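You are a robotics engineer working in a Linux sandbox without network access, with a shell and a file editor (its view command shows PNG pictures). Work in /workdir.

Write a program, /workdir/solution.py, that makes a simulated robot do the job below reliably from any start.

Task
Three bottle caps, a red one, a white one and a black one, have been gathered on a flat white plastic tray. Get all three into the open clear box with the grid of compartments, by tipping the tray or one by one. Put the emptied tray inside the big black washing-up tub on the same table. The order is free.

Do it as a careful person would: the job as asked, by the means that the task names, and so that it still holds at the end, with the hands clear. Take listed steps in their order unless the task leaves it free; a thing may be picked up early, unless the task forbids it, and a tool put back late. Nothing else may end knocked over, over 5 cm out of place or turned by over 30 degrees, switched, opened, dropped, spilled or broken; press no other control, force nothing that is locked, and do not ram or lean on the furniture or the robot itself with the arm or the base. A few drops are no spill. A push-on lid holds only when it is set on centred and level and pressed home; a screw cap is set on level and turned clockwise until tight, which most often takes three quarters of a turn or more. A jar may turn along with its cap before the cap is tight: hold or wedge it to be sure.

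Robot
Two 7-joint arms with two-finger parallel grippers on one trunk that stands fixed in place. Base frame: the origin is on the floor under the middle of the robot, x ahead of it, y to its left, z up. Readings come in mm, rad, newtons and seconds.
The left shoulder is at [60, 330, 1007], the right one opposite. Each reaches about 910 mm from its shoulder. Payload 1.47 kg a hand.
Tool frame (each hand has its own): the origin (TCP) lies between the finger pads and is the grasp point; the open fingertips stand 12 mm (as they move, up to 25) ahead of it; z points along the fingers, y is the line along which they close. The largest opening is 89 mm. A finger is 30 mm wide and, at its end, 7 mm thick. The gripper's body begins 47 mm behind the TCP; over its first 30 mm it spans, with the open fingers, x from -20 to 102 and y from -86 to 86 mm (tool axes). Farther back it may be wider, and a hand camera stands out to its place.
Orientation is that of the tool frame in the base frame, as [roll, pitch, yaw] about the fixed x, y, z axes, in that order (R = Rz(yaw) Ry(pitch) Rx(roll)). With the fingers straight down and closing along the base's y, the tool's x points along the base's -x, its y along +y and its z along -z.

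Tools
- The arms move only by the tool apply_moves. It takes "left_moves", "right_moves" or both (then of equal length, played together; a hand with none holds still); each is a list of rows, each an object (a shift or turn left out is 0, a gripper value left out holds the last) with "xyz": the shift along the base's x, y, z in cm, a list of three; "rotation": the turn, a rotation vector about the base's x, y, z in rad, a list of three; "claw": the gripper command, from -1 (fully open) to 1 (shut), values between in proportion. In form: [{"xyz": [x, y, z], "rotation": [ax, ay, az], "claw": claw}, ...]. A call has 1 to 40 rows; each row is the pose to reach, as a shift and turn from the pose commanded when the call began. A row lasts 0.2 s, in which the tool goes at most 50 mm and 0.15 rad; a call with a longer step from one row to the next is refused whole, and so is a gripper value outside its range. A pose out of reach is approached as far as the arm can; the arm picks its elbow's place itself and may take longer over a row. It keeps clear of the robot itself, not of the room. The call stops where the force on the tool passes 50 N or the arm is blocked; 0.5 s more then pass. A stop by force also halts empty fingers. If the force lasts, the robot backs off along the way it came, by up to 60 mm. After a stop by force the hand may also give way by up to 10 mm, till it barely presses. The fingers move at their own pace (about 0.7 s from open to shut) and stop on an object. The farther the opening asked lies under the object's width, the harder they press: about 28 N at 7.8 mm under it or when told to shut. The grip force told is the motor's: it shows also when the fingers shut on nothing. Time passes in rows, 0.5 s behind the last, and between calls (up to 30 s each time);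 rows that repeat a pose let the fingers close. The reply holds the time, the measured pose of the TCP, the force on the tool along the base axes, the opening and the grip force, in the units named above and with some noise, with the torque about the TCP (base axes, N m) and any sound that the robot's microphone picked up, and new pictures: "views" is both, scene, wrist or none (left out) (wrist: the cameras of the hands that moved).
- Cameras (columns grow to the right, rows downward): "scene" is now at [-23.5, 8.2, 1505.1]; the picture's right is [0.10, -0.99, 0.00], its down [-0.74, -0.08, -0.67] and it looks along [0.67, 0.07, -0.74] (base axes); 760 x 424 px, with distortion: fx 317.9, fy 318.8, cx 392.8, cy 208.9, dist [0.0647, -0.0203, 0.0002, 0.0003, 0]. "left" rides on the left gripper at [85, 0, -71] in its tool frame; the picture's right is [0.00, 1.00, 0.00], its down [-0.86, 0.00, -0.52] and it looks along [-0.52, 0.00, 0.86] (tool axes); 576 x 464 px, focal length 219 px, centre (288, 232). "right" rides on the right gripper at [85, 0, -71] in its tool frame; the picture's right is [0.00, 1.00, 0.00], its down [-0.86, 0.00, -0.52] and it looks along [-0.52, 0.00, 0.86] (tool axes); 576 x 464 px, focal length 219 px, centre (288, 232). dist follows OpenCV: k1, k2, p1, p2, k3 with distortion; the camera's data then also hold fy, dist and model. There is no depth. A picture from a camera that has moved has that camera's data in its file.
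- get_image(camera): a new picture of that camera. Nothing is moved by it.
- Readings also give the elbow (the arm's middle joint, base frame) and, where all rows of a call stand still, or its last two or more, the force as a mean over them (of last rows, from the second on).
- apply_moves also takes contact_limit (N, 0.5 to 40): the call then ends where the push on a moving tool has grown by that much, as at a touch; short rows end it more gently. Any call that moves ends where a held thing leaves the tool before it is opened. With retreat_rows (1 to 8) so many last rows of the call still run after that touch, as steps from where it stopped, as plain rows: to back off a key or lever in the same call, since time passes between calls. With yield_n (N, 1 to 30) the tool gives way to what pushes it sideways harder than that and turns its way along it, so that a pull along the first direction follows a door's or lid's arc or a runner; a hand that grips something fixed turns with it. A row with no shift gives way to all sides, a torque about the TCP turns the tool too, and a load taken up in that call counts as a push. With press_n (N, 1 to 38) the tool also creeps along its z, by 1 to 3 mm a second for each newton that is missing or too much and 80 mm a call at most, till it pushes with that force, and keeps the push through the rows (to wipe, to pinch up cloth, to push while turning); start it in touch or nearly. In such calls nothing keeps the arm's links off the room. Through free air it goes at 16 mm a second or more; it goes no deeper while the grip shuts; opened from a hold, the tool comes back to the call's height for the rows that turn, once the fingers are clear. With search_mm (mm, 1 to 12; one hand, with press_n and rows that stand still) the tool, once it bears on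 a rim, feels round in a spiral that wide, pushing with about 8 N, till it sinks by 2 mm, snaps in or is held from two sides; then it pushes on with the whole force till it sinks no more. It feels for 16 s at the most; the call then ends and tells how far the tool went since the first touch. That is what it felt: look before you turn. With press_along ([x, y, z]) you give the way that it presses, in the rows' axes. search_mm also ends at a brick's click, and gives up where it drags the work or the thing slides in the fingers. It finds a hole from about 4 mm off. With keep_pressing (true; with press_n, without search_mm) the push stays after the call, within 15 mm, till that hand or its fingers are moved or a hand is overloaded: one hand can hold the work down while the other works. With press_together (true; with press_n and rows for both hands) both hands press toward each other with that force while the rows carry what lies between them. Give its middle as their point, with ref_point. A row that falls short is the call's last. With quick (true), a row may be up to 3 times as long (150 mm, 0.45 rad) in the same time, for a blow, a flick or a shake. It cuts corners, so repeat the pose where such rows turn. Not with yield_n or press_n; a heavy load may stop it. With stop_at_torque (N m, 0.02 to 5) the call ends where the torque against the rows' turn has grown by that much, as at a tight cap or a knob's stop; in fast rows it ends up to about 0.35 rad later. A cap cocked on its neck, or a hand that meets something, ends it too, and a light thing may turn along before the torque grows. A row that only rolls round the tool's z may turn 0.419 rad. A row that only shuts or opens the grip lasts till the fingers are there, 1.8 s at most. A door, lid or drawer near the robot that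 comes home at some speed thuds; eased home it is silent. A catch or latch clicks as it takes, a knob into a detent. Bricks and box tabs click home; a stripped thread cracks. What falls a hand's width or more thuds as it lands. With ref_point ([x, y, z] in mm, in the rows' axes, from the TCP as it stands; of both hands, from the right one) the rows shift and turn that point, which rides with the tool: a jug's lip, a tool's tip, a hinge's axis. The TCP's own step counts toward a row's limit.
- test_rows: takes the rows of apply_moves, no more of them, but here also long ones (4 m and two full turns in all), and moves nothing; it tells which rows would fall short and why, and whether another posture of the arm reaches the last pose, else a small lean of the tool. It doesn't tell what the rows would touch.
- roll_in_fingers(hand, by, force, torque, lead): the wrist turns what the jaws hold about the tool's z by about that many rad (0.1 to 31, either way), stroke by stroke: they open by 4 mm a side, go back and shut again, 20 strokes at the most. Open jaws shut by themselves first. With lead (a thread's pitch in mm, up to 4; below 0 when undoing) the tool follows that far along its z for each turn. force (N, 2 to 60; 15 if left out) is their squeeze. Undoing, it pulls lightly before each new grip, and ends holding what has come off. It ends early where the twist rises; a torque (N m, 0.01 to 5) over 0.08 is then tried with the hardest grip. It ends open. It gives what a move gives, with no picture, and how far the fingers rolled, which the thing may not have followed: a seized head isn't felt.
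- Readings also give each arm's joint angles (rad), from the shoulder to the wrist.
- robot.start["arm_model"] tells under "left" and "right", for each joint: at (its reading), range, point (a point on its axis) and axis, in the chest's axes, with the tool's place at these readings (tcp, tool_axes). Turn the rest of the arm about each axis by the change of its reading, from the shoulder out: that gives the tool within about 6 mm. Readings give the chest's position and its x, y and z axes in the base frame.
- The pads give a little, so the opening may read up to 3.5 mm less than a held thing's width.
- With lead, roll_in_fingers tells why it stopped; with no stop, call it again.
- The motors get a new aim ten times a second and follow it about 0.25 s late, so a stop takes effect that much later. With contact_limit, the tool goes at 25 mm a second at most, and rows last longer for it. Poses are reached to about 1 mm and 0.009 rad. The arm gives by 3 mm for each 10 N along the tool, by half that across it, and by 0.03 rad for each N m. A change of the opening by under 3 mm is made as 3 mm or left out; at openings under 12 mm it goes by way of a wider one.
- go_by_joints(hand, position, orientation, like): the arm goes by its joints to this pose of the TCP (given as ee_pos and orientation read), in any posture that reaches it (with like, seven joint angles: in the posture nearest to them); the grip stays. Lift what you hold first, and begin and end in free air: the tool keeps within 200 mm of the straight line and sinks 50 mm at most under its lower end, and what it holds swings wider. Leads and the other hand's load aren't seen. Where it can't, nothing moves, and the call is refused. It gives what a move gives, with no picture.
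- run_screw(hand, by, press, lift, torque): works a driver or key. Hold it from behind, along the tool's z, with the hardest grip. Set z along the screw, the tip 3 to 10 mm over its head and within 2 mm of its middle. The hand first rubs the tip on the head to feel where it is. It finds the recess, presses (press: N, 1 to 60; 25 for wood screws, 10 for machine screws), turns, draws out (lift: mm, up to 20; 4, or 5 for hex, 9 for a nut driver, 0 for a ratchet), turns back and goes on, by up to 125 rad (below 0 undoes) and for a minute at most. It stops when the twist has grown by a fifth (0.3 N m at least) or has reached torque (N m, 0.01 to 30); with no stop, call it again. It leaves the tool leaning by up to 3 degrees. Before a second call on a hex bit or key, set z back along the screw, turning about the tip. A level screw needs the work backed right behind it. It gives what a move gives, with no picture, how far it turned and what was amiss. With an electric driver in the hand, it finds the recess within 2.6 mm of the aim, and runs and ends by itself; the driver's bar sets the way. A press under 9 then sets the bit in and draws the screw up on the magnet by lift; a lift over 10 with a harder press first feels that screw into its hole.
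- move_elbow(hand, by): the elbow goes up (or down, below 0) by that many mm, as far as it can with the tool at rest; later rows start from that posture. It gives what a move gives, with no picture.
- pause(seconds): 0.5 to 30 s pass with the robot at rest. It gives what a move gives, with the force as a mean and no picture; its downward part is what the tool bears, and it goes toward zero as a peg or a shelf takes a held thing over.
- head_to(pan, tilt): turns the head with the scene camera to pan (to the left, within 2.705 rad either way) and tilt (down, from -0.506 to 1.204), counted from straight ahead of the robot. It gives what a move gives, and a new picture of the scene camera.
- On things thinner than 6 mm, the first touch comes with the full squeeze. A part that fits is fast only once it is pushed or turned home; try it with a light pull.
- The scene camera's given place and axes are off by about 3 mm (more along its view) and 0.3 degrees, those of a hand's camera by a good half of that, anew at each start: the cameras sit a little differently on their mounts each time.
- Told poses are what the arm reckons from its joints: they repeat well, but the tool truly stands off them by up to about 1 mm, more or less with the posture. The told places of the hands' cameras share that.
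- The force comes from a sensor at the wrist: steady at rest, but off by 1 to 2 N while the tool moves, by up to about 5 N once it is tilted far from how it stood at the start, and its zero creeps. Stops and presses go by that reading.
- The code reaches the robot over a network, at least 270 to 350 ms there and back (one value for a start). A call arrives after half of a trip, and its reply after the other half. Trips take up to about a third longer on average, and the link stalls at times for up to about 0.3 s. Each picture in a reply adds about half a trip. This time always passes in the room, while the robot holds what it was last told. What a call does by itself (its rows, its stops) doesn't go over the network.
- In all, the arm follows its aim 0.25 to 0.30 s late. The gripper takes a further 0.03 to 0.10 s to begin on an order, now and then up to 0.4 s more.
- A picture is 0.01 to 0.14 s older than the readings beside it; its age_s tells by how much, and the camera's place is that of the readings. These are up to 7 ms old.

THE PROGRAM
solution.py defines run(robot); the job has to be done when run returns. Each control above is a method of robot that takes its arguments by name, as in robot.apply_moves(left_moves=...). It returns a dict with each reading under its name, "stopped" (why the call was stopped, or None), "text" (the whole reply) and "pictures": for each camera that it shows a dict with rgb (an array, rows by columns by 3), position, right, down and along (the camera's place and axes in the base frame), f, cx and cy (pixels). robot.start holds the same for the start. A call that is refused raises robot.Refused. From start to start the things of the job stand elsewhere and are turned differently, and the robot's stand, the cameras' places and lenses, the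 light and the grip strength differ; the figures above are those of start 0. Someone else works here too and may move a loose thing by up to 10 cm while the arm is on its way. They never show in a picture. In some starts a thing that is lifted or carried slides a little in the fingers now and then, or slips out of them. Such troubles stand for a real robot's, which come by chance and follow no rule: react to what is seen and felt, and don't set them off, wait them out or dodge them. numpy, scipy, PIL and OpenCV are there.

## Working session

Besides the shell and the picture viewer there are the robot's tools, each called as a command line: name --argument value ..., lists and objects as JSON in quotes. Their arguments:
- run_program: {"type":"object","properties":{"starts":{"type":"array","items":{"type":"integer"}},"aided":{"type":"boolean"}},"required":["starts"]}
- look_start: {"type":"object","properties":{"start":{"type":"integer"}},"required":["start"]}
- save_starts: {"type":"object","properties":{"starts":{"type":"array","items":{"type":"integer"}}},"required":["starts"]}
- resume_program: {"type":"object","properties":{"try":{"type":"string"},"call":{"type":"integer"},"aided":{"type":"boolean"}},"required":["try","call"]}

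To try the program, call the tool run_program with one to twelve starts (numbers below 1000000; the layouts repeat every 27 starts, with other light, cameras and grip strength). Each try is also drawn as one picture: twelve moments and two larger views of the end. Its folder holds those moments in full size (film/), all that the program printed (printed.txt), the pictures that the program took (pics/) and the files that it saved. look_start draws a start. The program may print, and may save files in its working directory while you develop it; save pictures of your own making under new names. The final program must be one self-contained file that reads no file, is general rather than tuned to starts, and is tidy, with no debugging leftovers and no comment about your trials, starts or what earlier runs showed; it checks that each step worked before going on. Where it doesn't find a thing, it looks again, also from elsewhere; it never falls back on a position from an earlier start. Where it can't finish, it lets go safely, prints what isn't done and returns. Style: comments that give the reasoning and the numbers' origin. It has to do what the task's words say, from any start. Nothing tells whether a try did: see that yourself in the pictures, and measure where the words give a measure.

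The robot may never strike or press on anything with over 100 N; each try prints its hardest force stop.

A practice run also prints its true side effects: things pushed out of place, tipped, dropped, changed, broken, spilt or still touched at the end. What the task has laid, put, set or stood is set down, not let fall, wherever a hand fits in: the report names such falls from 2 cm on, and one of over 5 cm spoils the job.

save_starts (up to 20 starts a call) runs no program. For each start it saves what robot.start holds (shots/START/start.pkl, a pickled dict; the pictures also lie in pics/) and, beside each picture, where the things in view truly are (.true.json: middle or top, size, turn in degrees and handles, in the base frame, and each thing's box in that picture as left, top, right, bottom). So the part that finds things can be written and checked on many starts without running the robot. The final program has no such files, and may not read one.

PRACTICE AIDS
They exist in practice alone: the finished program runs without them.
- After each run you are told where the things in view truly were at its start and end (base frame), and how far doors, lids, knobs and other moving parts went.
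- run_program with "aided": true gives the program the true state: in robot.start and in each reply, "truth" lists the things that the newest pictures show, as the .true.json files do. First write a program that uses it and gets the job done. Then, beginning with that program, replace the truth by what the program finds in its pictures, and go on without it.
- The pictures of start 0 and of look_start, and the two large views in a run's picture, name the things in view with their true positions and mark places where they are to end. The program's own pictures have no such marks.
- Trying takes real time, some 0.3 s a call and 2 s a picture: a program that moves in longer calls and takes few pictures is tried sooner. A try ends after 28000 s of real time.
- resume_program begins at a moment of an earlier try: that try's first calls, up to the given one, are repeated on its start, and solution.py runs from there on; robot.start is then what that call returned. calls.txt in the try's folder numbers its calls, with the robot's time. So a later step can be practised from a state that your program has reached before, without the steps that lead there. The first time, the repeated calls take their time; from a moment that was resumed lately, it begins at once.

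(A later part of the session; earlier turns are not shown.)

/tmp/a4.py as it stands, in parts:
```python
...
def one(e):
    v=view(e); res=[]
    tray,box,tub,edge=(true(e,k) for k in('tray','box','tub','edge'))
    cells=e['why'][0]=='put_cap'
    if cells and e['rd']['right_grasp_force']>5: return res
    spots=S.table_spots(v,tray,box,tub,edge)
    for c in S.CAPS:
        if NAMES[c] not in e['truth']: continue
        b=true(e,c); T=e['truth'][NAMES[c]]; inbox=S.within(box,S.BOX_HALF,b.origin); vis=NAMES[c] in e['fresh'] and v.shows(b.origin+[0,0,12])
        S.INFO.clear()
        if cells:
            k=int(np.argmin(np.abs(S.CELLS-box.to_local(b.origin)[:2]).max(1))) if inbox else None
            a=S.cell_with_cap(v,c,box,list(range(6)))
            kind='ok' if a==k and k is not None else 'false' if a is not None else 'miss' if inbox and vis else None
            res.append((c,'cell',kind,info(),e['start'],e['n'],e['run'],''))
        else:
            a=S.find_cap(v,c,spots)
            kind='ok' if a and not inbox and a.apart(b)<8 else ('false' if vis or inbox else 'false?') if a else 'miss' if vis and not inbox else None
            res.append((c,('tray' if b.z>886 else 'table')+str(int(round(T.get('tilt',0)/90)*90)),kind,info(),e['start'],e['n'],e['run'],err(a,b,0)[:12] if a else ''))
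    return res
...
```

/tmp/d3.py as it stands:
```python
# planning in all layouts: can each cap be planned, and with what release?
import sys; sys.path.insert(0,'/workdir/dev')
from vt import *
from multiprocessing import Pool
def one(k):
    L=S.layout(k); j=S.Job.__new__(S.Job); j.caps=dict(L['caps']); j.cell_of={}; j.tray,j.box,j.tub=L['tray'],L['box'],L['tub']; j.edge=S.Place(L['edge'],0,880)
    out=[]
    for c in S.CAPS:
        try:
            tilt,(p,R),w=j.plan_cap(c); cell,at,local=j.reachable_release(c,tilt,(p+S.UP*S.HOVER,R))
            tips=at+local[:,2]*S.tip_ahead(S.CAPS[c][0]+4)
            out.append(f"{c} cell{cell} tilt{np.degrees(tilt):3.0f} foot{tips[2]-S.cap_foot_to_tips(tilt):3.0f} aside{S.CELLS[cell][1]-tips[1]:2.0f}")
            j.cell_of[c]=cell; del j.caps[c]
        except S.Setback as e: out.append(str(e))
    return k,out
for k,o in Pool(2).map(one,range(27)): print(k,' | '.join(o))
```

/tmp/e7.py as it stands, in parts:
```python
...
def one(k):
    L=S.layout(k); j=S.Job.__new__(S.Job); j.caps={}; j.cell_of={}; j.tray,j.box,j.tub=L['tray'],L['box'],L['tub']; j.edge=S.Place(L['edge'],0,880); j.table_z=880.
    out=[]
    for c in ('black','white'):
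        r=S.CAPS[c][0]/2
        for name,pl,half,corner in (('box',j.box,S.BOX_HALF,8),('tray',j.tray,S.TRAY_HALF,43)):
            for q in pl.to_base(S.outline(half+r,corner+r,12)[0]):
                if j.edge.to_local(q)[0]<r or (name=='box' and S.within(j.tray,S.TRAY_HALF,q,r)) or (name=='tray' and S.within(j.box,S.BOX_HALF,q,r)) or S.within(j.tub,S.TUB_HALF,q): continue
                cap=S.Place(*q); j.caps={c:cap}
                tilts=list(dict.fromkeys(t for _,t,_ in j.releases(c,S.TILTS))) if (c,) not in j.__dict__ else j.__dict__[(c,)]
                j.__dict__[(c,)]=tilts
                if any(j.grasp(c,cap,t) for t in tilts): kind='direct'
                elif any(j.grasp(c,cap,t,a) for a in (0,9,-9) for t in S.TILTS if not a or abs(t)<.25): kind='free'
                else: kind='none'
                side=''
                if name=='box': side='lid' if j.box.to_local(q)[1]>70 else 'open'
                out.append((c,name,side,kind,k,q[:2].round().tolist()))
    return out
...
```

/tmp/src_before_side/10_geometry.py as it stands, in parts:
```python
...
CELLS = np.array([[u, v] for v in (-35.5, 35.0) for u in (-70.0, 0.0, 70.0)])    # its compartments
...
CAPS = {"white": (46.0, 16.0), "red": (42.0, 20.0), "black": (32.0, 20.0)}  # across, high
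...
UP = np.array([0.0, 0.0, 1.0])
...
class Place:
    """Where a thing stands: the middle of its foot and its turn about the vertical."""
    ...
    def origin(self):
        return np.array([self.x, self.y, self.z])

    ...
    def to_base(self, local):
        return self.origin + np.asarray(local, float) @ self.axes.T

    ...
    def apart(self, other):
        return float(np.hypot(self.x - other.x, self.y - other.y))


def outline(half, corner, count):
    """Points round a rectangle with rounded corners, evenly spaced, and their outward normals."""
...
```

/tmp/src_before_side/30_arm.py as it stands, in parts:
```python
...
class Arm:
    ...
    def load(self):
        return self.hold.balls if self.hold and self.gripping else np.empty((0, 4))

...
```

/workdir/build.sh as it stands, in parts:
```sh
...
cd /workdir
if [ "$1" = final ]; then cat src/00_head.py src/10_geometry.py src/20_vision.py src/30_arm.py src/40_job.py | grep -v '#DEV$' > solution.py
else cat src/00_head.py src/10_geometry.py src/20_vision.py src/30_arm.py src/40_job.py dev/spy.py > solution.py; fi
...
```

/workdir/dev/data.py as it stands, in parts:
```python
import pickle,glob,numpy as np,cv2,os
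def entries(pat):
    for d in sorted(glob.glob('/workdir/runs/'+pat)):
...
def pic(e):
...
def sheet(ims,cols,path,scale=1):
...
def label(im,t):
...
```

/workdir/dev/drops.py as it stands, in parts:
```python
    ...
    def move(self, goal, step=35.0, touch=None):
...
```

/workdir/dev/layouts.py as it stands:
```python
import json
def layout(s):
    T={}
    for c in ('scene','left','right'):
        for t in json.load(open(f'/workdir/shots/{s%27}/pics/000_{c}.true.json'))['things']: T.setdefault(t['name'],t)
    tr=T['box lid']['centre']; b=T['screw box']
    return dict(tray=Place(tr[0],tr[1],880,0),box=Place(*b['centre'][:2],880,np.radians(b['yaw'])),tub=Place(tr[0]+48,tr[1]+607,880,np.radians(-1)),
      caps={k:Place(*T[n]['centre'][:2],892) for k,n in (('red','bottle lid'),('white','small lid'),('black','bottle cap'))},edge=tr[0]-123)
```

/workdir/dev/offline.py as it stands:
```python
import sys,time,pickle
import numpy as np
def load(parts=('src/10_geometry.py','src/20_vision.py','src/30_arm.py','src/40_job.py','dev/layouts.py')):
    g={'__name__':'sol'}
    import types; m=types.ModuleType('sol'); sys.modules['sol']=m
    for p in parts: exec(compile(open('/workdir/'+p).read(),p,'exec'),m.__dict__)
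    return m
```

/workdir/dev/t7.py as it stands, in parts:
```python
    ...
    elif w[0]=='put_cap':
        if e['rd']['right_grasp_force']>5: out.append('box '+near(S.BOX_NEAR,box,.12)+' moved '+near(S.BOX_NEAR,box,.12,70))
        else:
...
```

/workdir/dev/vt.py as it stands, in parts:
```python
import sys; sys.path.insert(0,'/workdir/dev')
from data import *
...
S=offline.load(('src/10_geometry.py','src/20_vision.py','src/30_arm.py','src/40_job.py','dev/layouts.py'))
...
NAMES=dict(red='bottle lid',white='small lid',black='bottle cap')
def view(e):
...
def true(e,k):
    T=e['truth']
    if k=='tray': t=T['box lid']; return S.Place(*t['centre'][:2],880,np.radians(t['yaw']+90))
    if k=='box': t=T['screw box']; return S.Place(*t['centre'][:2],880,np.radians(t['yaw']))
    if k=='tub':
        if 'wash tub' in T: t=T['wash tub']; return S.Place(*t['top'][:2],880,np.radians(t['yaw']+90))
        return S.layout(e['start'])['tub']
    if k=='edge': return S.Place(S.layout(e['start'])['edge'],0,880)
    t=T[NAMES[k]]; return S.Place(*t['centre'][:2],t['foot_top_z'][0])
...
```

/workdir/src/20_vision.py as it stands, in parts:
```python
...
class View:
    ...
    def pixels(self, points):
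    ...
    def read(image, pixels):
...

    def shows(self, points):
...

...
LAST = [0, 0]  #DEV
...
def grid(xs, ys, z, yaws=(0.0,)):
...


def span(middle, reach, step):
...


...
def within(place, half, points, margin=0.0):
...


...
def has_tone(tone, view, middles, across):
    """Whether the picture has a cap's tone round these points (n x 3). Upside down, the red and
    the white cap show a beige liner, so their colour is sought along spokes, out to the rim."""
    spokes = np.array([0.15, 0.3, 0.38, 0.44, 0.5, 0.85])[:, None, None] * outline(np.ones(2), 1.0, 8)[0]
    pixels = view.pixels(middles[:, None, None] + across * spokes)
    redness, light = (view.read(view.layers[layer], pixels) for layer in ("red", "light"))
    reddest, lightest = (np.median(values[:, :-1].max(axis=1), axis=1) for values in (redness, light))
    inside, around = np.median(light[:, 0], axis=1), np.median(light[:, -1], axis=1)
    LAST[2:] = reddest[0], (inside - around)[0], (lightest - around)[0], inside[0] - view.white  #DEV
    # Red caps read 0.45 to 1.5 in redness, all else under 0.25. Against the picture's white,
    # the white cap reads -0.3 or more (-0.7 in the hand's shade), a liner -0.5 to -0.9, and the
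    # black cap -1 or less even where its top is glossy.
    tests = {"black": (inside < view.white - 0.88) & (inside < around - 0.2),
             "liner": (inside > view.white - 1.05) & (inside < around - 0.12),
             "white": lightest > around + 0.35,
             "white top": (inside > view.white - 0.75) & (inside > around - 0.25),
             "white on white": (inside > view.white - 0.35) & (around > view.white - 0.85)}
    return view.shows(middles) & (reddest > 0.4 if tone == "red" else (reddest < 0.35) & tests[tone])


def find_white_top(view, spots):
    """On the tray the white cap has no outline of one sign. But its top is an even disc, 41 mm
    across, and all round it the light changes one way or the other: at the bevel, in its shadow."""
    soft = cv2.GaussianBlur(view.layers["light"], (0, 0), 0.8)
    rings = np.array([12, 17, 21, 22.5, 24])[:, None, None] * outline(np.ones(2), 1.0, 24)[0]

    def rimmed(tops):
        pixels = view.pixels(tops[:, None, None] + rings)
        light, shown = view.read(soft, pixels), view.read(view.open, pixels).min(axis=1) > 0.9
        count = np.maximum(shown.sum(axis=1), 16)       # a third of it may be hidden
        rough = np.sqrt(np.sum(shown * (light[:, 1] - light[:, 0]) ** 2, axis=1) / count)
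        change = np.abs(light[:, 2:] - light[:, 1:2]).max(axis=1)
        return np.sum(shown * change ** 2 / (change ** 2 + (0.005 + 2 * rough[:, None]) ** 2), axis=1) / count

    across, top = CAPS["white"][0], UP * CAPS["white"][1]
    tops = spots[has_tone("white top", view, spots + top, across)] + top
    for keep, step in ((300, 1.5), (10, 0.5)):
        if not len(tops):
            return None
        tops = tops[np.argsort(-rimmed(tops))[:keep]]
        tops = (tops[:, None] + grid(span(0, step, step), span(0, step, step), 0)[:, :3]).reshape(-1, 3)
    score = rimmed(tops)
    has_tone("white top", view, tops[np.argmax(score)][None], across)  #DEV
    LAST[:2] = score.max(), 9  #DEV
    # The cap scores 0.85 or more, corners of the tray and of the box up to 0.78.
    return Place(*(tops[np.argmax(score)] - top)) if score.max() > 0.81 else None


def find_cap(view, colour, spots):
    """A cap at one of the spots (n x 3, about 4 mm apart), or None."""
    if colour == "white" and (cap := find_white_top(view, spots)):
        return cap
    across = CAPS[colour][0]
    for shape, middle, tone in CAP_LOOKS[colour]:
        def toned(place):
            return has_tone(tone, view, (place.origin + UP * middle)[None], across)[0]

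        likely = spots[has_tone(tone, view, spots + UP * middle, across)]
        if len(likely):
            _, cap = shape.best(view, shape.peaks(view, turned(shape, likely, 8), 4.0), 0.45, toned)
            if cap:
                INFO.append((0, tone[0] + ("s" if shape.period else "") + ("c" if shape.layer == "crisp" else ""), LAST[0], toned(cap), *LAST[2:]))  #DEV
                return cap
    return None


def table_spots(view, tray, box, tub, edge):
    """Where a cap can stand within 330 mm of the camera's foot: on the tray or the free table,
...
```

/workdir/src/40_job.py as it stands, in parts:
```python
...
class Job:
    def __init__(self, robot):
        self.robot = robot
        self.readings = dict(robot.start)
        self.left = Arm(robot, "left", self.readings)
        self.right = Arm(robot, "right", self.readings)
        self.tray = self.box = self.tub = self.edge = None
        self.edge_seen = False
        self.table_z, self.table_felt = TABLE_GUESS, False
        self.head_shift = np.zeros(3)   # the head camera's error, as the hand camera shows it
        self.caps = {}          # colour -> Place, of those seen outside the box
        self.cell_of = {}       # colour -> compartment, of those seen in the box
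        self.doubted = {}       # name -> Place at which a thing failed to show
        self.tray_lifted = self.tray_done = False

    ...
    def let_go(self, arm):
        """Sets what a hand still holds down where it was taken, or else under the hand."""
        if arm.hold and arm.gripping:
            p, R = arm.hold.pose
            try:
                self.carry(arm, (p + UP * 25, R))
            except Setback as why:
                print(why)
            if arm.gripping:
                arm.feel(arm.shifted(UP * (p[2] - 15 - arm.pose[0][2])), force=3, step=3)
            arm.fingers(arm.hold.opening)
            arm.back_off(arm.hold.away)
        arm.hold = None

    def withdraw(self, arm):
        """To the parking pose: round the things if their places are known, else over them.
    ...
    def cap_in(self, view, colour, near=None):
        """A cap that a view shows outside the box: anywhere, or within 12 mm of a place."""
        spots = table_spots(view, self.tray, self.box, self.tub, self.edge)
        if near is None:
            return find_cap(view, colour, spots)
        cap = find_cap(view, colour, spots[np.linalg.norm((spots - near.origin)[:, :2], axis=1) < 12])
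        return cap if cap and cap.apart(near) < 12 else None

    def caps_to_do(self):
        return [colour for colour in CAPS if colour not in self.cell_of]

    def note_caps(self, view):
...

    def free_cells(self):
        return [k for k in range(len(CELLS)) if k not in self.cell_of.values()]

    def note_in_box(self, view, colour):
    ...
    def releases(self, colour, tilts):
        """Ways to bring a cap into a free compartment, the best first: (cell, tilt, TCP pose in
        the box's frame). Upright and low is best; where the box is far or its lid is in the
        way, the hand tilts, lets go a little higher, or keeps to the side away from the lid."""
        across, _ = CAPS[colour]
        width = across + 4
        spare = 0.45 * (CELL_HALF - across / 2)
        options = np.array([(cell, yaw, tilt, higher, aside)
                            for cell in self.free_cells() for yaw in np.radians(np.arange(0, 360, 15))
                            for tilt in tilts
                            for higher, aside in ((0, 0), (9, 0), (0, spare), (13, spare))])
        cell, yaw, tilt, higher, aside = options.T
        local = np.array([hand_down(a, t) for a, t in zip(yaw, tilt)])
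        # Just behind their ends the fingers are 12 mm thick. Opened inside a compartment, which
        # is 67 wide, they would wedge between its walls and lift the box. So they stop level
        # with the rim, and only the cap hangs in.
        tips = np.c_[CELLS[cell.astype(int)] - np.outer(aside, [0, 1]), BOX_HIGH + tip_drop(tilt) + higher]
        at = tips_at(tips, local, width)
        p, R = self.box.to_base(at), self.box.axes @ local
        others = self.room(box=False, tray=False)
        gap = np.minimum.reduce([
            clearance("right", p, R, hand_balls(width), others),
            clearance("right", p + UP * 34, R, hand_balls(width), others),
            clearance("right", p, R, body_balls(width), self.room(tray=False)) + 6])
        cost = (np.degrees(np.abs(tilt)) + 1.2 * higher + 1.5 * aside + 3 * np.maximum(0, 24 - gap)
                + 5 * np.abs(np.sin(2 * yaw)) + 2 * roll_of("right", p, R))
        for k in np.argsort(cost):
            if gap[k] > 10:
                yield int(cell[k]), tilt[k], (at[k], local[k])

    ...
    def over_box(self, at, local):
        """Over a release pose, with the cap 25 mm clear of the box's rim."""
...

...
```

View /tmp/o.png

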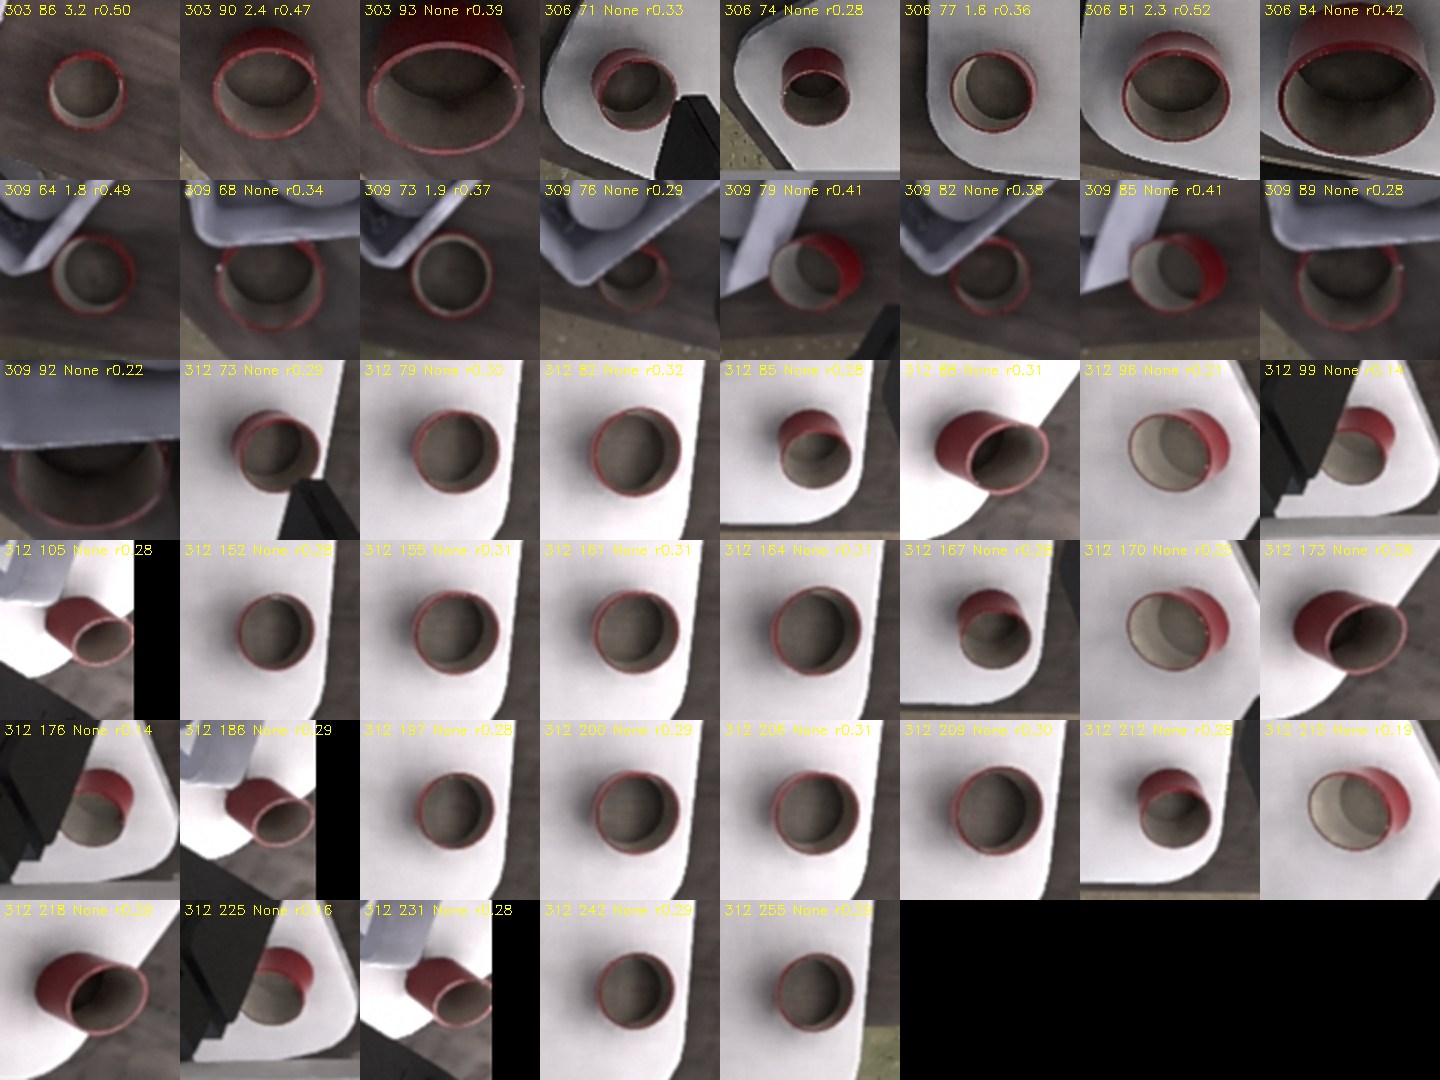

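```bash
cd /workdir; cat > /tmp/f1.py <<'E'
import sys; sys.path.insert(0,'/workdir/dev')
from vt import *
import collections
from multiprocessing import Pool
from itertools import product
def rimmed(view,layer,mouths,radius,faint):
    rings=(radius+np.array([-6,-2,-1,0,1,2]))[:,None,None]*S.outline(np.ones(2),1.0,24)[0]
    px=view.pixels(mouths[:,None,None]+rings)
    val,shown=view.read(view.layers[layer],px),view.read(view.open,px).min(axis=1)>.9
    rise=np.maximum(val[:,1:].max(axis=1)-val[:,0],0)
    count=np.maximum(shown.sum(1),16)
    return np.sum(shown*rise**2/(rise**2+faint**2),axis=1)/count
def one(e):
    if e['rd']['right_grasp_force']>5 or NAMES['red'] not in e['truth'] or 'screw box' not in e['truth']: return []
    v=view(e); tray,box,tub,edge=(true(e,k) for k in('tray','box','tub','edge'))
    b=true(e,'red'); T=e['truth'][NAMES['red']]; inbox=S.within(box,S.BOX_HALF,b.origin)
    cells=box.to_base(np.vstack([S.grid(S.span(u,17,3),S.span(w,17,3),7.)[:,:3] for u,w in S.CELLS]))
    spots=np.vstack([S.table_spots(v,tray,box,tub,edge),cells])+[0,0,20]
    spots=spots[v.shows(spots)]
    if not len(spots): return []
    out=[]
    for faint in (.1,.15):
        s=np.concatenate([rimmed(v,'red',spots[k:k+3000],20,faint) for k in range(0,len(spots),3000)])
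        d=np.linalg.norm(v.pixels(spots)-v.pixels(b.origin+[0,0,20]),axis=1)*np.linalg.norm(v.eye-b.origin)/219
        near=d<40
        if (~near).any(): k=np.argmax(s*~near); out.append(('false',faint,s[k],e['run'],e['n'],v.pixels(spots[k]).round().tolist()))
        if T.get('tilt',0)>140 and near.any() and v.shows(b.origin+[0,0,20]) and NAMES['red'] in e['fresh']:
            k=np.argmax(s*near); out.append(('cell' if inbox else 'true',faint,s[k],e['run'],e['n'],round(np.linalg.norm(spots[k,:2]-b.origin[:2]),1)))
    return out
E=[e for pat in sys.argv[1:] for e in entries(pat) if e['cam']=='right' and e['truth']]
R=[r for rs in Pool(2).map(one,E) for r in rs]
for faint in (.1,.15):
  for kind in('true','cell','false'):
    a=sorted([r for r in R if r[0]==kind and r[1]==faint],key=lambda r:r[2])
    print(faint,kind,len(a),np.percentile([r[2] for r in a],[0,5,25,50,75,95,100]).round(2).tolist())
    print('   ',[(round(float(r[2]),2),r[3][-3:],*r[4:]) for r in (a[-8:] if kind=='false' else a[:8])])
    if kind=='true': print('   err',np.percentile([r[5] for r in a if r[2]>.6],[50,90,100]))
E
time python3 /tmp/f1.py '033*' '021*' '022*'
```

```text
0.1 true 42 [0.36, 0.49, 0.57, 0.69, 0.78, 0.92, 0.94]
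    [(0.36, '309', 92, np.float64(4.8)), (0.45, '312', 85, np.float64(2.5)), (0.49, '312', 173, np.float64(2.2)), (0.5, '312', 225, np.float64(1.0)), (0.51, '312', 176, np.float64(4.1)), (0.52, '312', 99, np.float64(2.8)), (0.53, '312', 167, np.float64(2.1)), (0.54, '312', 212, np.float64(1.7))]
   err [2.2 4.  5. ]
0.1 cell 80 [0.11, 0.21, 0.67, 0.79, 0.91, 0.97, 0.98]
    [(0.11, '300', 306, np.float64(21.0)), (0.11, '300', 263, np.float64(20.2)), (0.12, '303', 128, np.float64(3.8)), (0.13, '300', 208, np.float64(16.0)), (0.21, '300', 278, np.float64(22.1)), (0.22, '300', 195, np.float64(22.1)), (0.25, '309', 229, np.float64(6.5)), (0.33, '309', 192, np.float64(0.3))]
0.1 false 496 [0.11, 0.18, 0.24, 0.3, 0.36, 0.44, 0.96]
    [(0.5, '300', 16, [136.0, 298.0]), (0.53, '306', 124, [290.0, 246.0]), (0.56, '306', 127, [290.0, 288.0]), (0.57, '306', 120, [375.0, 85.0]), (0.57, '200', 11, [167.0, 281.0]), (0.89, '300', 79, [291.0, 287.0]), (0.96, '300', 76, [290.0, 240.0]), (0.96, '300', 72, [233.0, 195.0])]
0.15 true 42 [0.26, 0.39, 0.47, 0.55, 0.69, 0.83, 0.88]
    [(0.26, '309', 92, np.float64(4.8)), (0.37, '312', 173, np.float64(2.2)), (0.39, '312', 85, np.float64(2.5)), (0.4, '306', 74, np.float64(3.2)), (0.42, '312', 167, np.float64(1.9)), (0.43, '312', 212, np.float64(1.7)), (0.44, '312', 88, np.float64(2.4)), (0.44, '312', 225, np.float64(1.0))]
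   err [3.1 3.9 4.1]
0.15 cell 80 [0.07, 0.16, 0.61, 0.69, 0.83, 0.94, 0.95]
    [(0.07, '300', 306, np.float64(12.5)), (0.07, '303', 128, np.float64(5.7)), (0.08, '300', 263, np.float64(1.1)), (0.08, '300', 208, np.float64(16.0)), (0.17, '300', 278, np.float64(22.1)), (0.18, '300', 195, np.float64(22.1)), (0.21, '309', 229, np.float64(6.5)), (0.3, '309', 192, np.float64(0.3))]
0.15 false 496 [0.06, 0.12, 0.16, 0.23, 0.28, 0.36, 0.92]
    [(0.41, '318', 78, [328.0, 324.0]), (0.42, '208', 50, [44.0, 185.0]), (0.42, '300', 16, [20.0, 178.0]), (0.42, '200', 15, [20.0, 283.0]), (0.51, '200', 11, [167.0, 281.0]), (0.83, '300', 79, [291.0, 287.0]), (0.91, '300', 76, [290.0, 240.0]), (0.92, '300', 72, [233.0, 195.0])]
real	1m6.767s
user	1m41.102s
sys	0m23.197s
```

```bash
cd /workdir; cat > /tmp/f2.py <<'E'
import sys; sys.path.insert(0,'/workdir/dev')
from vt import *
import collections
from multiprocessing import Pool
def rimmed(view,layer,mouths,radius,faint,var):
    rings=(radius+np.array([-12,-5,5,-2,-1,0,1,2]))[:,None,None]*S.outline(np.ones(2),1.0,24)[0]
    px=view.pixels(mouths[:,None,None]+rings)
    val,shown=view.read(view.layers[layer],px),view.read(view.open,px).min(axis=1)>.9
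    band=val[:,3:].max(axis=1); count=np.maximum(shown.sum(1),16); out={}
    for var,ref in dict(A=val[:,1],B=np.median(val[:,0],axis=1,keepdims=True),D=np.maximum(np.median(val[:,0],axis=1,keepdims=True),np.quantile(val[:,2],.35,axis=1,keepdims=True))).items():
        rise=np.maximum(band-ref,0); out[var]=np.sum(shown*rise**2/(rise**2+faint**2),axis=1)/count
    return out
c=sys.argv[1]; layer,radius,high,faint=dict(red=('red',20,20,.1),white=('light',21.5,16,.2))[c]
def one(e):
    if e['rd']['right_grasp_force']>5 or NAMES[c] not in e['fresh'] or 'screw box' not in e['truth']: return []
    v=view(e); tray,box,tub,edge=(true(e,k) for k in('tray','box','tub','edge'))
    b=true(e,c); T=e['truth'][NAMES[c]]; inbox=S.within(box,S.BOX_HALF,b.origin)
    cells=box.to_base(np.vstack([S.grid(S.span(u,17,3),S.span(w,17,3),7.)[:,:3] for u,w in S.CELLS]))
    spots=np.vstack([S.table_spots(v,tray,box,tub,edge),cells] if c=='red' else [cells])+[0,0,high]
    spots=spots[v.shows(spots)]
    if not len(spots): return []
    out=[]
    parts=[rimmed(v,layer,spots[k:k+3000],radius,faint,0) for k in range(0,len(spots),3000)]
    for var in parts[0]:
        s=np.concatenate([p[var] for p in parts])
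        d=np.linalg.norm(v.pixels(spots)-v.pixels(b.origin+[0,0,20]),axis=1)*np.linalg.norm(v.eye-b.origin)/219
        near=d<40
        if (~near).any(): k=np.argmax(s*~near); out.append(('false',var,s[k],e['run'],e['n'],v.pixels(spots[k]).round().tolist()))
        if T.get('tilt',0)>140 and near.any() and v.shows(b.origin+[0,0,20]):
            k=np.argmax(s*near); out.append(('cell' if inbox else 'true',var,s[k],e['run'],e['n'],float(round(np.linalg.norm(spots[k,:2]-b.origin[:2]),1))))
    return out
E=[e for pat in sys.argv[2:] for e in entries(pat) if e['cam']=='right' and e['truth']]
R=[r for rs in Pool(2).map(one,E) for r in rs]
for var in 'ABD':
  for kind in('true','cell','false'):
    a=sorted([r for r in R if r[0]==kind and r[1]==var],key=lambda r:r[2])
    if a: print(var,kind,len(a),np.percentile([r[2] for r in a],[0,5,25,50,75,95,100]).round(2).tolist(), [(round(float(r[2]),2),r[3][-3:],*r[4:]) for r in a[-4:]] if kind=='false' else '')
E
python3 /tmp/f2.py red '033*' '021*' '022*';  python3 /tmp/f2.py white '033*' '021*' '022*'
```

```text
A true 42 [0.35, 0.45, 0.56, 0.65, 0.77, 0.92, 0.94] 
A cell 80 [0.09, 0.19, 0.6, 0.79, 0.89, 0.97, 0.98] 
A false 487 [0.1, 0.17, 0.22, 0.29, 0.34, 0.41, 0.51] [(0.46, '200', 57, [307.0, 355.0]), (0.48, '318', 16, [17.0, 136.0]), (0.51, '300', 16, [136.0, 298.0]), (0.51, '200', 11, [172.0, 281.0])]
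B true 42 [0.37, 0.47, 0.58, 0.72, 0.78, 0.91, 0.93] 
B cell 80 [0.26, 0.62, 0.79, 0.87, 0.95, 0.98, 0.98] 
B false 487 [0.17, 0.3, 0.41, 0.45, 0.52, 0.61, 0.71] [(0.68, '208', 134, [13.0, 309.0]), (0.68, '200', 15, [122.0, 327.0]), (0.7, '208', 29, [247.0, 270.0]), (0.71, '303', 43, [509.0, 272.0])]
D true 42 [0.37, 0.44, 0.58, 0.72, 0.78, 0.91, 0.93] 
D cell 80 [0.26, 0.62, 0.79, 0.87, 0.95, 0.98, 0.98] 
D false 487 [0.16, 0.28, 0.37, 0.41, 0.45, 0.55, 0.68] [(0.67, '208', 29, [132.0, 44.0]), (0.67, '300', 16, [39.0, 207.0]), (0.68, '208', 134, [13.0, 309.0]), (0.68, '200', 15, [122.0, 327.0])]
A cell 78 [0.32, 0.5, 0.64, 0.75, 0.92, 0.94, 0.95] 
A false 401 [0.01, 0.21, 0.54, 0.67, 0.77, 0.9, 0.97] [(0.95, '312', 212, [95.0, 210.0]), (0.97, '300', 177, [213.0, 224.0]), (0.97, '300', 287, [209.0, 221.0]), (0.97, '300', 244, [211.0, 222.0])]
B cell 78 [0.7, 0.72, 0.8, 0.87, 0.92, 0.94, 0.96] 
B false 401 [0.03, 0.57, 0.77, 0.87, 0.92, 0.96, 0.99] [(0.98, '213', 136, [96.0, 26.0]), (0.99, '210', 95, [44.0, 80.0]), (0.99, '306', 141, [28.0, 38.0]), (0.99, '306', 137, [284.0, 267.0])]
D cell 78 [0.29, 0.62, 0.74, 0.82, 0.9, 0.93, 0.94] 
D false 401 [0.03, 0.45, 0.62, 0.7, 0.78, 0.85, 0.92] [(0.9, '321', 24, [174.0, 26.0]), (0.9, '312', 206, [49.0, 22.0]), (0.92, '208', 78, [532.0, 120.0]), (0.92, '315', 117, [16.0, 218.0])]
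```

```bash
cd /workdir; cp -r src /tmp/src_v4; python3 - <<'E'
def edit(p,pairs):
    s=open(p).read()
    for old,new in pairs:
        if isinstance(old,tuple): old=s[s.index(old[0]):s.index(old[1])]
        assert s.count(old)==1,old
        s=s.replace(old,new)
    open(p,'w').write(s)
edit('src/20_vision.py',[
('''    tests = {"black": (inside < view.white - 0.88) & (inside < around - 0.2),
             "liner": (inside > view.white - 1.05) & (inside < around - 0.12),
''','''    tests = {"black": (inside < view.white - 0.88) & (inside < around - 0.2),
             "liner": (inside > view.white - 1.05) & (inside < np.maximum(around, lightest) - 0.12),
'''),
('''    return view.shows(middles) & (reddest > 0.4 if tone == "red" else (reddest < 0.35) & tests[tone])
''','''    reds = {"red": reddest > 0.4, "red rim": reddest > 0.15}
    return view.shows(middles) & (reds[tone] if tone in reds else (reddest < 0.35) & tests[tone])
'''),
(('def find_white_top','def find_cap'),'''def find_round(view, colour, tone, spots, radii, fit, least):
    """A standing cap, by rings of these radii round its top. `fit` rates each of their 24 spokes
    from 0 to 1, given their pixels; the mean has to pass `least`. A third may be hidden."""
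    across, high = CAPS[colour]
    rings = np.array(radii)[:, None, None] * outline(np.ones(2), 1.0, 24)[0]

    def score(tops):
        pixels = view.pixels(tops[:, None, None] + rings)
        shown = view.read(view.open, pixels).min(axis=1) > 0.9
        return np.sum(shown * fit(pixels, shown), axis=1) / np.maximum(shown.sum(axis=1), 16)

    tops = spots[has_tone(tone, view, spots + UP * high, across)] + UP * high
    for keep, step in ((300, 1.5), (10, 0.5)):
        if not len(tops):
            return None
        tops = tops[np.argsort(-score(tops))[:keep]]
        tops = (tops[:, None] + grid(span(0, step, step), span(0, step, step), 0)[:, :3]).reshape(-1, 3)
    scores = score(tops)
    has_tone(tone, view, tops[np.argmax(scores)][None], across)  #DEV
    LAST[:2] = scores.max(), 9  #DEV
    return Place(*(tops[np.argmax(scores)] - UP * high)) if scores.max() > least else None


def find_white_top(view, spots):
    """On the tray the white cap has no outline of one sign. But its top is an even disc, 41 mm
    across, and all round it the light changes one way or the other: at the bevel, in its shadow.
    The cap scores 0.85 or more, corners of the tray and of the box up to 0.78."""
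    soft = cv2.GaussianBlur(view.layers["light"], (0, 0), 0.8)

    def fit(pixels, shown):
        light = view.read(soft, pixels)
        rough = np.sqrt(np.sum(shown * (light[:, 1] - light[:, 0]) ** 2, axis=1) / np.maximum(shown.sum(axis=1), 16))
        change = np.abs(light[:, 2:] - light[:, 1:2]).max(axis=1)
        return change ** 2 / (change ** 2 + (0.005 + 2 * rough[:, None]) ** 2)

    return find_round(view, "white", "white top", spots, [12, 17, 21, 22.5, 24], fit, 0.81)


def find_red_rim(view, spots):
    """Upside down, little of the red cap is red but a thin rim, 40 mm across, round its liner.
    From above it scores 0.65 or more, anything else up to 0.55."""
    def fit(pixels, _):
        redness = view.read(view.layers["red"], pixels)
        rise = np.maximum(redness[:, 1:].max(axis=1) - redness[:, 0], 0)
        return rise ** 2 / (rise ** 2 + 0.1 ** 2)

    return find_round(view, "red", "red rim", spots, [14, 18, 19, 20, 21, 22], fit, 0.62)


'''),
('''                return cap
    return None


def table_spots''','''                return cap
    return find_red_rim(view, spots) if colour == "red" else None


def table_spots'''),
])
edit('src/40_job.py',[
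('''        self.cell_of = {}       # colour -> compartment, of those seen in the box
''','''        self.cell_of = {}       # colour -> compartment, of those seen in the box
        self.let_go_in = {}     # colour -> compartment over which it was last let go
'''),
('''    def free_cells(self):
        return [k for k in range(len(CELLS)) if k not in self.cell_of.values()]
''','''    def free_cells(self, colour):
        """Where another cap was let go it most likely lies, even if it was not seen there."""
        taken = [cell for other, cell in {**self.let_go_in, **self.cell_of}.items() if other != colour]
        return [cell for cell in range(len(CELLS)) if cell not in taken]
'''),
('for cell in self.free_cells() for yaw','for cell in self.free_cells(colour) for yaw'),
('''        arm.hold = None
        arm.move(self.over_box(at, local), step=10)
''','''        arm.hold, self.let_go_in[colour] = None, cell
        arm.move(self.over_box(at, local), step=10)
'''),
])
E
sed -i 's/j.cell_of={};/j.cell_of={}; j.let_go_in={};/' /tmp/d3.py /tmp/e7.py
sed -i "s/if NAMES\[c\] not in e\['truth'\]: continue/if NAMES[c] not in e['truth'] or (e['run'].startswith('033') and NAMES[c] not in e['fresh']): continue/" /tmp/a4.py
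./build.sh final; time python3 /tmp/a4.py '011*' '012*' '014*' '015*' '017*' '021*' '022*' '033*' > /tmp/a4.out; cat /tmp/a4.out | cut -c1-260
```

```text
1591 solution.py
Still running in the background as job /tmp/bash_jobs.1000/8cb7e0b17bdc (pid 12154).
```

```bash
cat /tmp/bash_jobs.1000/8cb7e0b17bdc/std*
```

```text
real	9m48.751s
user	17m47.094s
sys	1m27.374s
1591 solution.py
black cell false b 5 [0.76 0.84] [-0.05 0.18] [-0.83 -0.28] [-0.63 -0.06] [-1.07 -0.96] [(1, 43), (303, 104), (306, 44), (306, 95), (318, 107)]
black cell false bs 3 [0.81 0.88] [-0.09 0.21] [-0.29 -0.20] [-0.16 -0.08] [-1.00 -0.92] [(7, 50), (210, 52), (309, 104)]
black cell miss  4  [(208, 151), (209, 66), (300, 160), (318, 146)]
black cell ok b 22 [0.75 0.98] [-0.09 0.13] [-2.03 -0.51] [-1.50 -0.12] [-3.18 -1.21] 
black cell ok bs 2 [0.83 0.87] [0.05 0.20] [-1.51 -0.73] [-0.61 -0.29] [-2.16 -1.61] 
black table0 false b 1 [0.79 0.79] [0.33 0.33] [-0.86 -0.86] [-0.56 -0.56] [-1.04 -1.04] [(312, 167)]
black table0 false bs 1 [0.87 0.87] [0.06 0.06] [-0.58 -0.58] [-0.23 -0.23] [-1.83 -1.83] [(54, 125)]
black table0 false? b 2 [0.92 0.95] [0.08 0.10] [-0.63 -0.58] [-0.54 -0.39] [-1.52 -1.50] [(56, 121), (56, 124)]
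black table0 ok b 10 [0.79 0.96] [0.04 0.09] [-0.92 -0.34] [-0.85 -0.24] [-1.85 -1.44] 
black tray0 false bs 14 [0.82 0.97] [-0.02 0.05] [-1.83 -0.79] [-0.94 -0.54] [-1.86 -0.89] [(300, 96), (300, 99), (300, 105), (303, 59), (303, 62), (303, 65), (303, 68), (306, 103)]
black tray0 false? b 4 [0.77 0.87] [0.15 0.18] [-0.65 -0.27] [-0.57 -0.22] [-1.68 -1.19] [(59, 102), (59, 105), (59, 122), (303, 93)]
black tray0 false? bs 1 [0.83 0.83] [0.09 0.09] [-0.32 -0.32] [0.01 0.01] [-1.34 -1.34] [(306, 12)]
black tray0 miss  23  [(54, 43), (81, 91), (101, 34), (107, 15), (208, 41), (208, 59), (208, 63), (208, 72)]
black tray0 ok b 343 [0.79 1.00] [-0.08 0.15] [-1.98 -0.33] [-1.68 -0.28] [-3.60 -0.89] 
black tray0 ok bs 5 [0.80 0.93] [-0.02 0.08] [-1.68 -0.78] [-0.97 -0.51] [-1.97 -0.96] 
black tray180 ok b 28 [0.96 1.00] [0.00 0.17] [-3.37 -1.77] [-1.64 -0.16] [-3.45 -2.53] 
red cell miss  2  [(14, 72), (318, 146)]
red cell ok r 43 [0.82 0.98] [0.45 1.33] [-1.17 0.26] [-0.85 0.26] [-1.62 -0.58] 
red cell ok top 6 [0.68 0.97] [0.27 0.53] [-1.14 -0.54] [-0.45 -0.07] [-1.61 -0.94] 
red table0 false? rs 1 [0.91 0.91] [1.10 1.10] [-0.36 -0.36] [-0.21 -0.21] [-1.28 -1.28] [(321, 69)]
red table0 miss  1  [(321, 81)]
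red table0 ok r 3 [0.87 0.98] [1.00 1.24] [-0.37 -0.25] [-0.25 -0.08] [-1.39 -1.08] 
red table180 false top 4 [0.62 0.83] [0.15 0.46] [-1.09 0.41] [-0.43 0.68] [-1.73 -0.77] [(54, 84), (54, 106), (54, 127), (56, 109)]
red table180 miss  2  [(309, 76), (309, 92)]
red table180 ok r 16 [0.71 0.89] [0.42 0.56] [-0.43 0.44] [0.10 0.51] [-1.21 -0.66] 
red table180 ok top 9 [0.72 0.88] [0.34 0.44] [-0.61 0.32] [0.06 0.60] [-1.60 -0.71] 
red tray0 miss  22  [(54, 11), (54, 35), (54, 65), (56, 53), (81, 65), (81, 91), (208, 30), (208, 41)]
red tray0 ok r 246 [0.80 0.99] [0.45 1.56] [-1.39 2.60] [-0.95 2.60] [-1.71 -0.43] 
red tray180 miss  11  [(312, 85), (312, 99), (312, 105), (312, 167), (312, 173), (312, 176), (312, 186), (312, 212)]
red tray180 ok r 2 [0.87 0.88] [0.41 0.47] [-1.13 -0.96] [-0.46 -0.22] [-1.41 -1.06] 
red tray180 ok top 20 [0.62 0.84] [0.27 0.41] [-1.64 -0.66] [-0.36 0.32] [-1.68 -0.77] 
red tray90 false? r 10 [0.78 0.92] [0.42 0.61] [-0.40 0.48] [0.22 0.71] [-1.26 -0.70] [(59, 57), (59, 60), (59, 80), (59, 83), (59, 87), (59, 89), (59, 102), (59, 109)]
red tray90 false? top 4 [0.64 0.79] [0.20 0.38] [-0.41 2.55] [-0.10 3.01] [-1.28 -1.06] [(59, 64), (59, 66), (59, 105), (59, 111)]
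white cell miss  6  [(1, 59), (210, 76), (300, 91), (300, 160), (315, 147), (321, 133)]
white cell ok l 8 [0.76 0.95] [0.05 0.14] [-0.63 0.16] [-0.28 0.57] [-0.86 -0.61] 
white cell ok top 55 [0.86 1.00] [-0.08 0.11] [-0.09 0.76] [-0.09 0.77] [-0.35 0.15] 
white cell ok wsc 2 [0.75 0.83] [-0.05 -0.04] [0.46 0.69] [0.46 0.70] [-0.08 -0.03] 
white table0 false l 13 [0.77 0.94] [0.02 0.29] [-1.05 -0.69] [-0.25 0.07] [-1.04 -0.69] [(306, 48), (312, 82), (312, 96), (312, 152), (312, 155), (312, 161), (312, 164), (312, 170)]
white table0 false top 5 [0.82 0.86] [0.11 0.16] [-0.61 0.29] [-0.21 0.33] [-0.72 -0.67] [(312, 99), (312, 176), (312, 225), (318, 78), (318, 95)]
white table0 false wsc 2 [0.77 0.82] [0.01 0.01] [0.28 0.35] [0.28 0.36] [0.19 0.20] [(312, 105), (312, 186)]
white table0 ok top 6 [0.98 1.00] [0.03 0.12] [0.88 1.29] [0.88 1.31] [0.01 0.23] 
white table180 false ws 4 [0.81 0.92] [-0.01 0.01] [1.00 1.55] [1.03 1.55] [0.01 0.17] [(300, 96), (300, 111), (300, 165), (300, 250)]
white table180 false? w 2 [0.90 0.91] [0.09 0.10] [0.53 0.59] [0.68 0.74] [-0.37 -0.31] [(56, 121), (56, 124)]
white table180 miss  4  [(56, 100), (56, 103), (56, 107), (303, 43)]
white table180 ok l 2 [0.89 0.89] [0.13 0.15] [-0.35 -0.35] [0.14 0.44] [-1.00 -0.99] 
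white table180 ok top 4 [0.85 0.90] [0.07 0.10] [0.37 0.56] [0.68 1.05] [-0.67 -0.37] 
white table180 ok w 10 [0.84 0.99] [0.10 0.14] [-0.29 2.15] [0.50 2.59] [-1.09 -0.33] 
white table180 ok ws 1 [0.89 0.89] [0.09 0.09] [1.33 1.33] [1.33 1.33] [-0.19 -0.19] 
white table90 false top 1 [0.81 0.81] [0.32 0.32] [0.07 0.07] [0.08 0.08] [-0.42 -0.42] [(54, 35)]
white table90 miss  1  [(54, 33)]
white table90 ok wsc 8 [0.77 0.81] [0.02 0.06] [0.18 0.60] [0.18 0.60] [-0.03 0.08] 
white tray0 false? top 4 [0.82 0.88] [0.16 0.17] [0.27 0.39] [0.65 0.84] [-0.63 -0.45] [(59, 83), (59, 102), (59, 105), (59, 125)]
white tray0 false? w 3 [0.97 0.97] [0.17 0.17] [-0.17 0.48] [0.39 0.63] [-0.99 -0.38] [(59, 80), (59, 87), (59, 122)]
white tray0 miss  10  [(59, 33), (57, 75), (81, 28), (81, 93), (200, 15), (208, 16), (212, 12), (208, 16)]
white tray0 ok top 161 [0.81 1.00] [-0.07 0.12] [-0.23 1.35] [-0.19 1.37] [-0.50 0.24] 
white tray180 false ws 1 [0.80 0.80] [0.06 0.06] [0.76 0.76] [0.78 0.78] [0.13 0.13] [(303, 90)]
white tray180 false wsc 1 [0.79 0.79] [0.03 0.03] [0.56 0.56] [0.58 0.58] [0.21 0.21] [(303, 93)]
white tray180 miss  8  [(56, 53), (56, 55), (56, 74), (56, 86), (300, 43), (315, 52), (315, 59), (321, 31)]
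white tray180 ok l 18 [0.76 0.97] [0.06 0.11] [-0.67 0.18] [-0.16 0.64] [-0.89 -0.49] 
white tray180 ok top 2 [0.83 0.92] [0.10 0.10] [-0.05 0.02] [0.45 0.49] [-0.64 -0.62] 
white tray180 ok w 1 [0.82 0.82] [0.11 0.11] [0.05 0.05] [0.43 0.43] [-0.54 -0.54] 
white tray90 false wsc 1 [0.76 0.76] [0.21 0.21] [0.06 0.06] [0.11 0.11] [-0.27 -0.27] [(208, 96)]
white tray90 false? w 2 [0.98 0.98] [0.15 0.17] [0.53 0.59] [0.71 0.80] [-0.41 -0.34] [(57, 106), (57, 109)]
white tray90 miss  12  [(208, 25), (208, 30), (208, 41), (208, 72), (208, 78), (208, 137), (208, 162), (208, 167)]
white tray90 ok wsc 13 [0.74 0.87] [0.06 0.07] [-0.09 0.71] [0.14 0.71] [-0.19 0.09] 
```

```bash
cd /workdir; cat > /tmp/f3.py <<'E'
import sys; sys.path.insert(0,'/workdir/dev')
from vt import *
R=pickle.load(open('/tmp/R.pkl','rb'))
want=[r for r in R if (r[0],r[1],r[2]) in (('red','table180','false'),('white','tray180','miss'),('white','table180','miss'),('white','table180','false'))]+[r for r in R if (r[0],r[1],r[2])==('black','tray0','false')][::2]+[r for r in R if (r[0],r[1],r[2])==('white','table0','false') and r[4]==318]
ims=[]; cache={}
for r in want:
    if r[6] not in cache: cache[r[6]]={e['n']:e for e in entries(r[6]) if e['cam']=='right'}
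    e=cache[r[6]][r[5]]; c=r[0]; v=view(e); b=true(e,c)
    tray,box,tub,edge=(true(e,k) for k in('tray','box','tub','edge'))
    a=S.find_cap(v,c,S.table_spots(v,tray,box,tub,edge)); im=v.picture['rgb'].copy()
    at=(a or b).origin+[0,0,15]
    cv2.circle(im,tuple(int(q) for q in v.pixels(b.origin+[0,0,15])),1,(0,255,0),-1)
    x,y=v.pixels(at).astype(int); im=np.pad(im,((45,45),(45,45),(0,0)))[y:y+90,x:x+90]
    ims.append(label(cv2.resize(im,None,fx=2,fy=2,interpolation=cv2.INTER_CUBIC),f"{c[0]} {r[4]} {r[5]} {r[2][0]} {a and round(a.apart(b))}"))
sheet(ims,8,'/tmp/o.png')
E
python3 /tmp/f3.py
```

```text
(no output)
```

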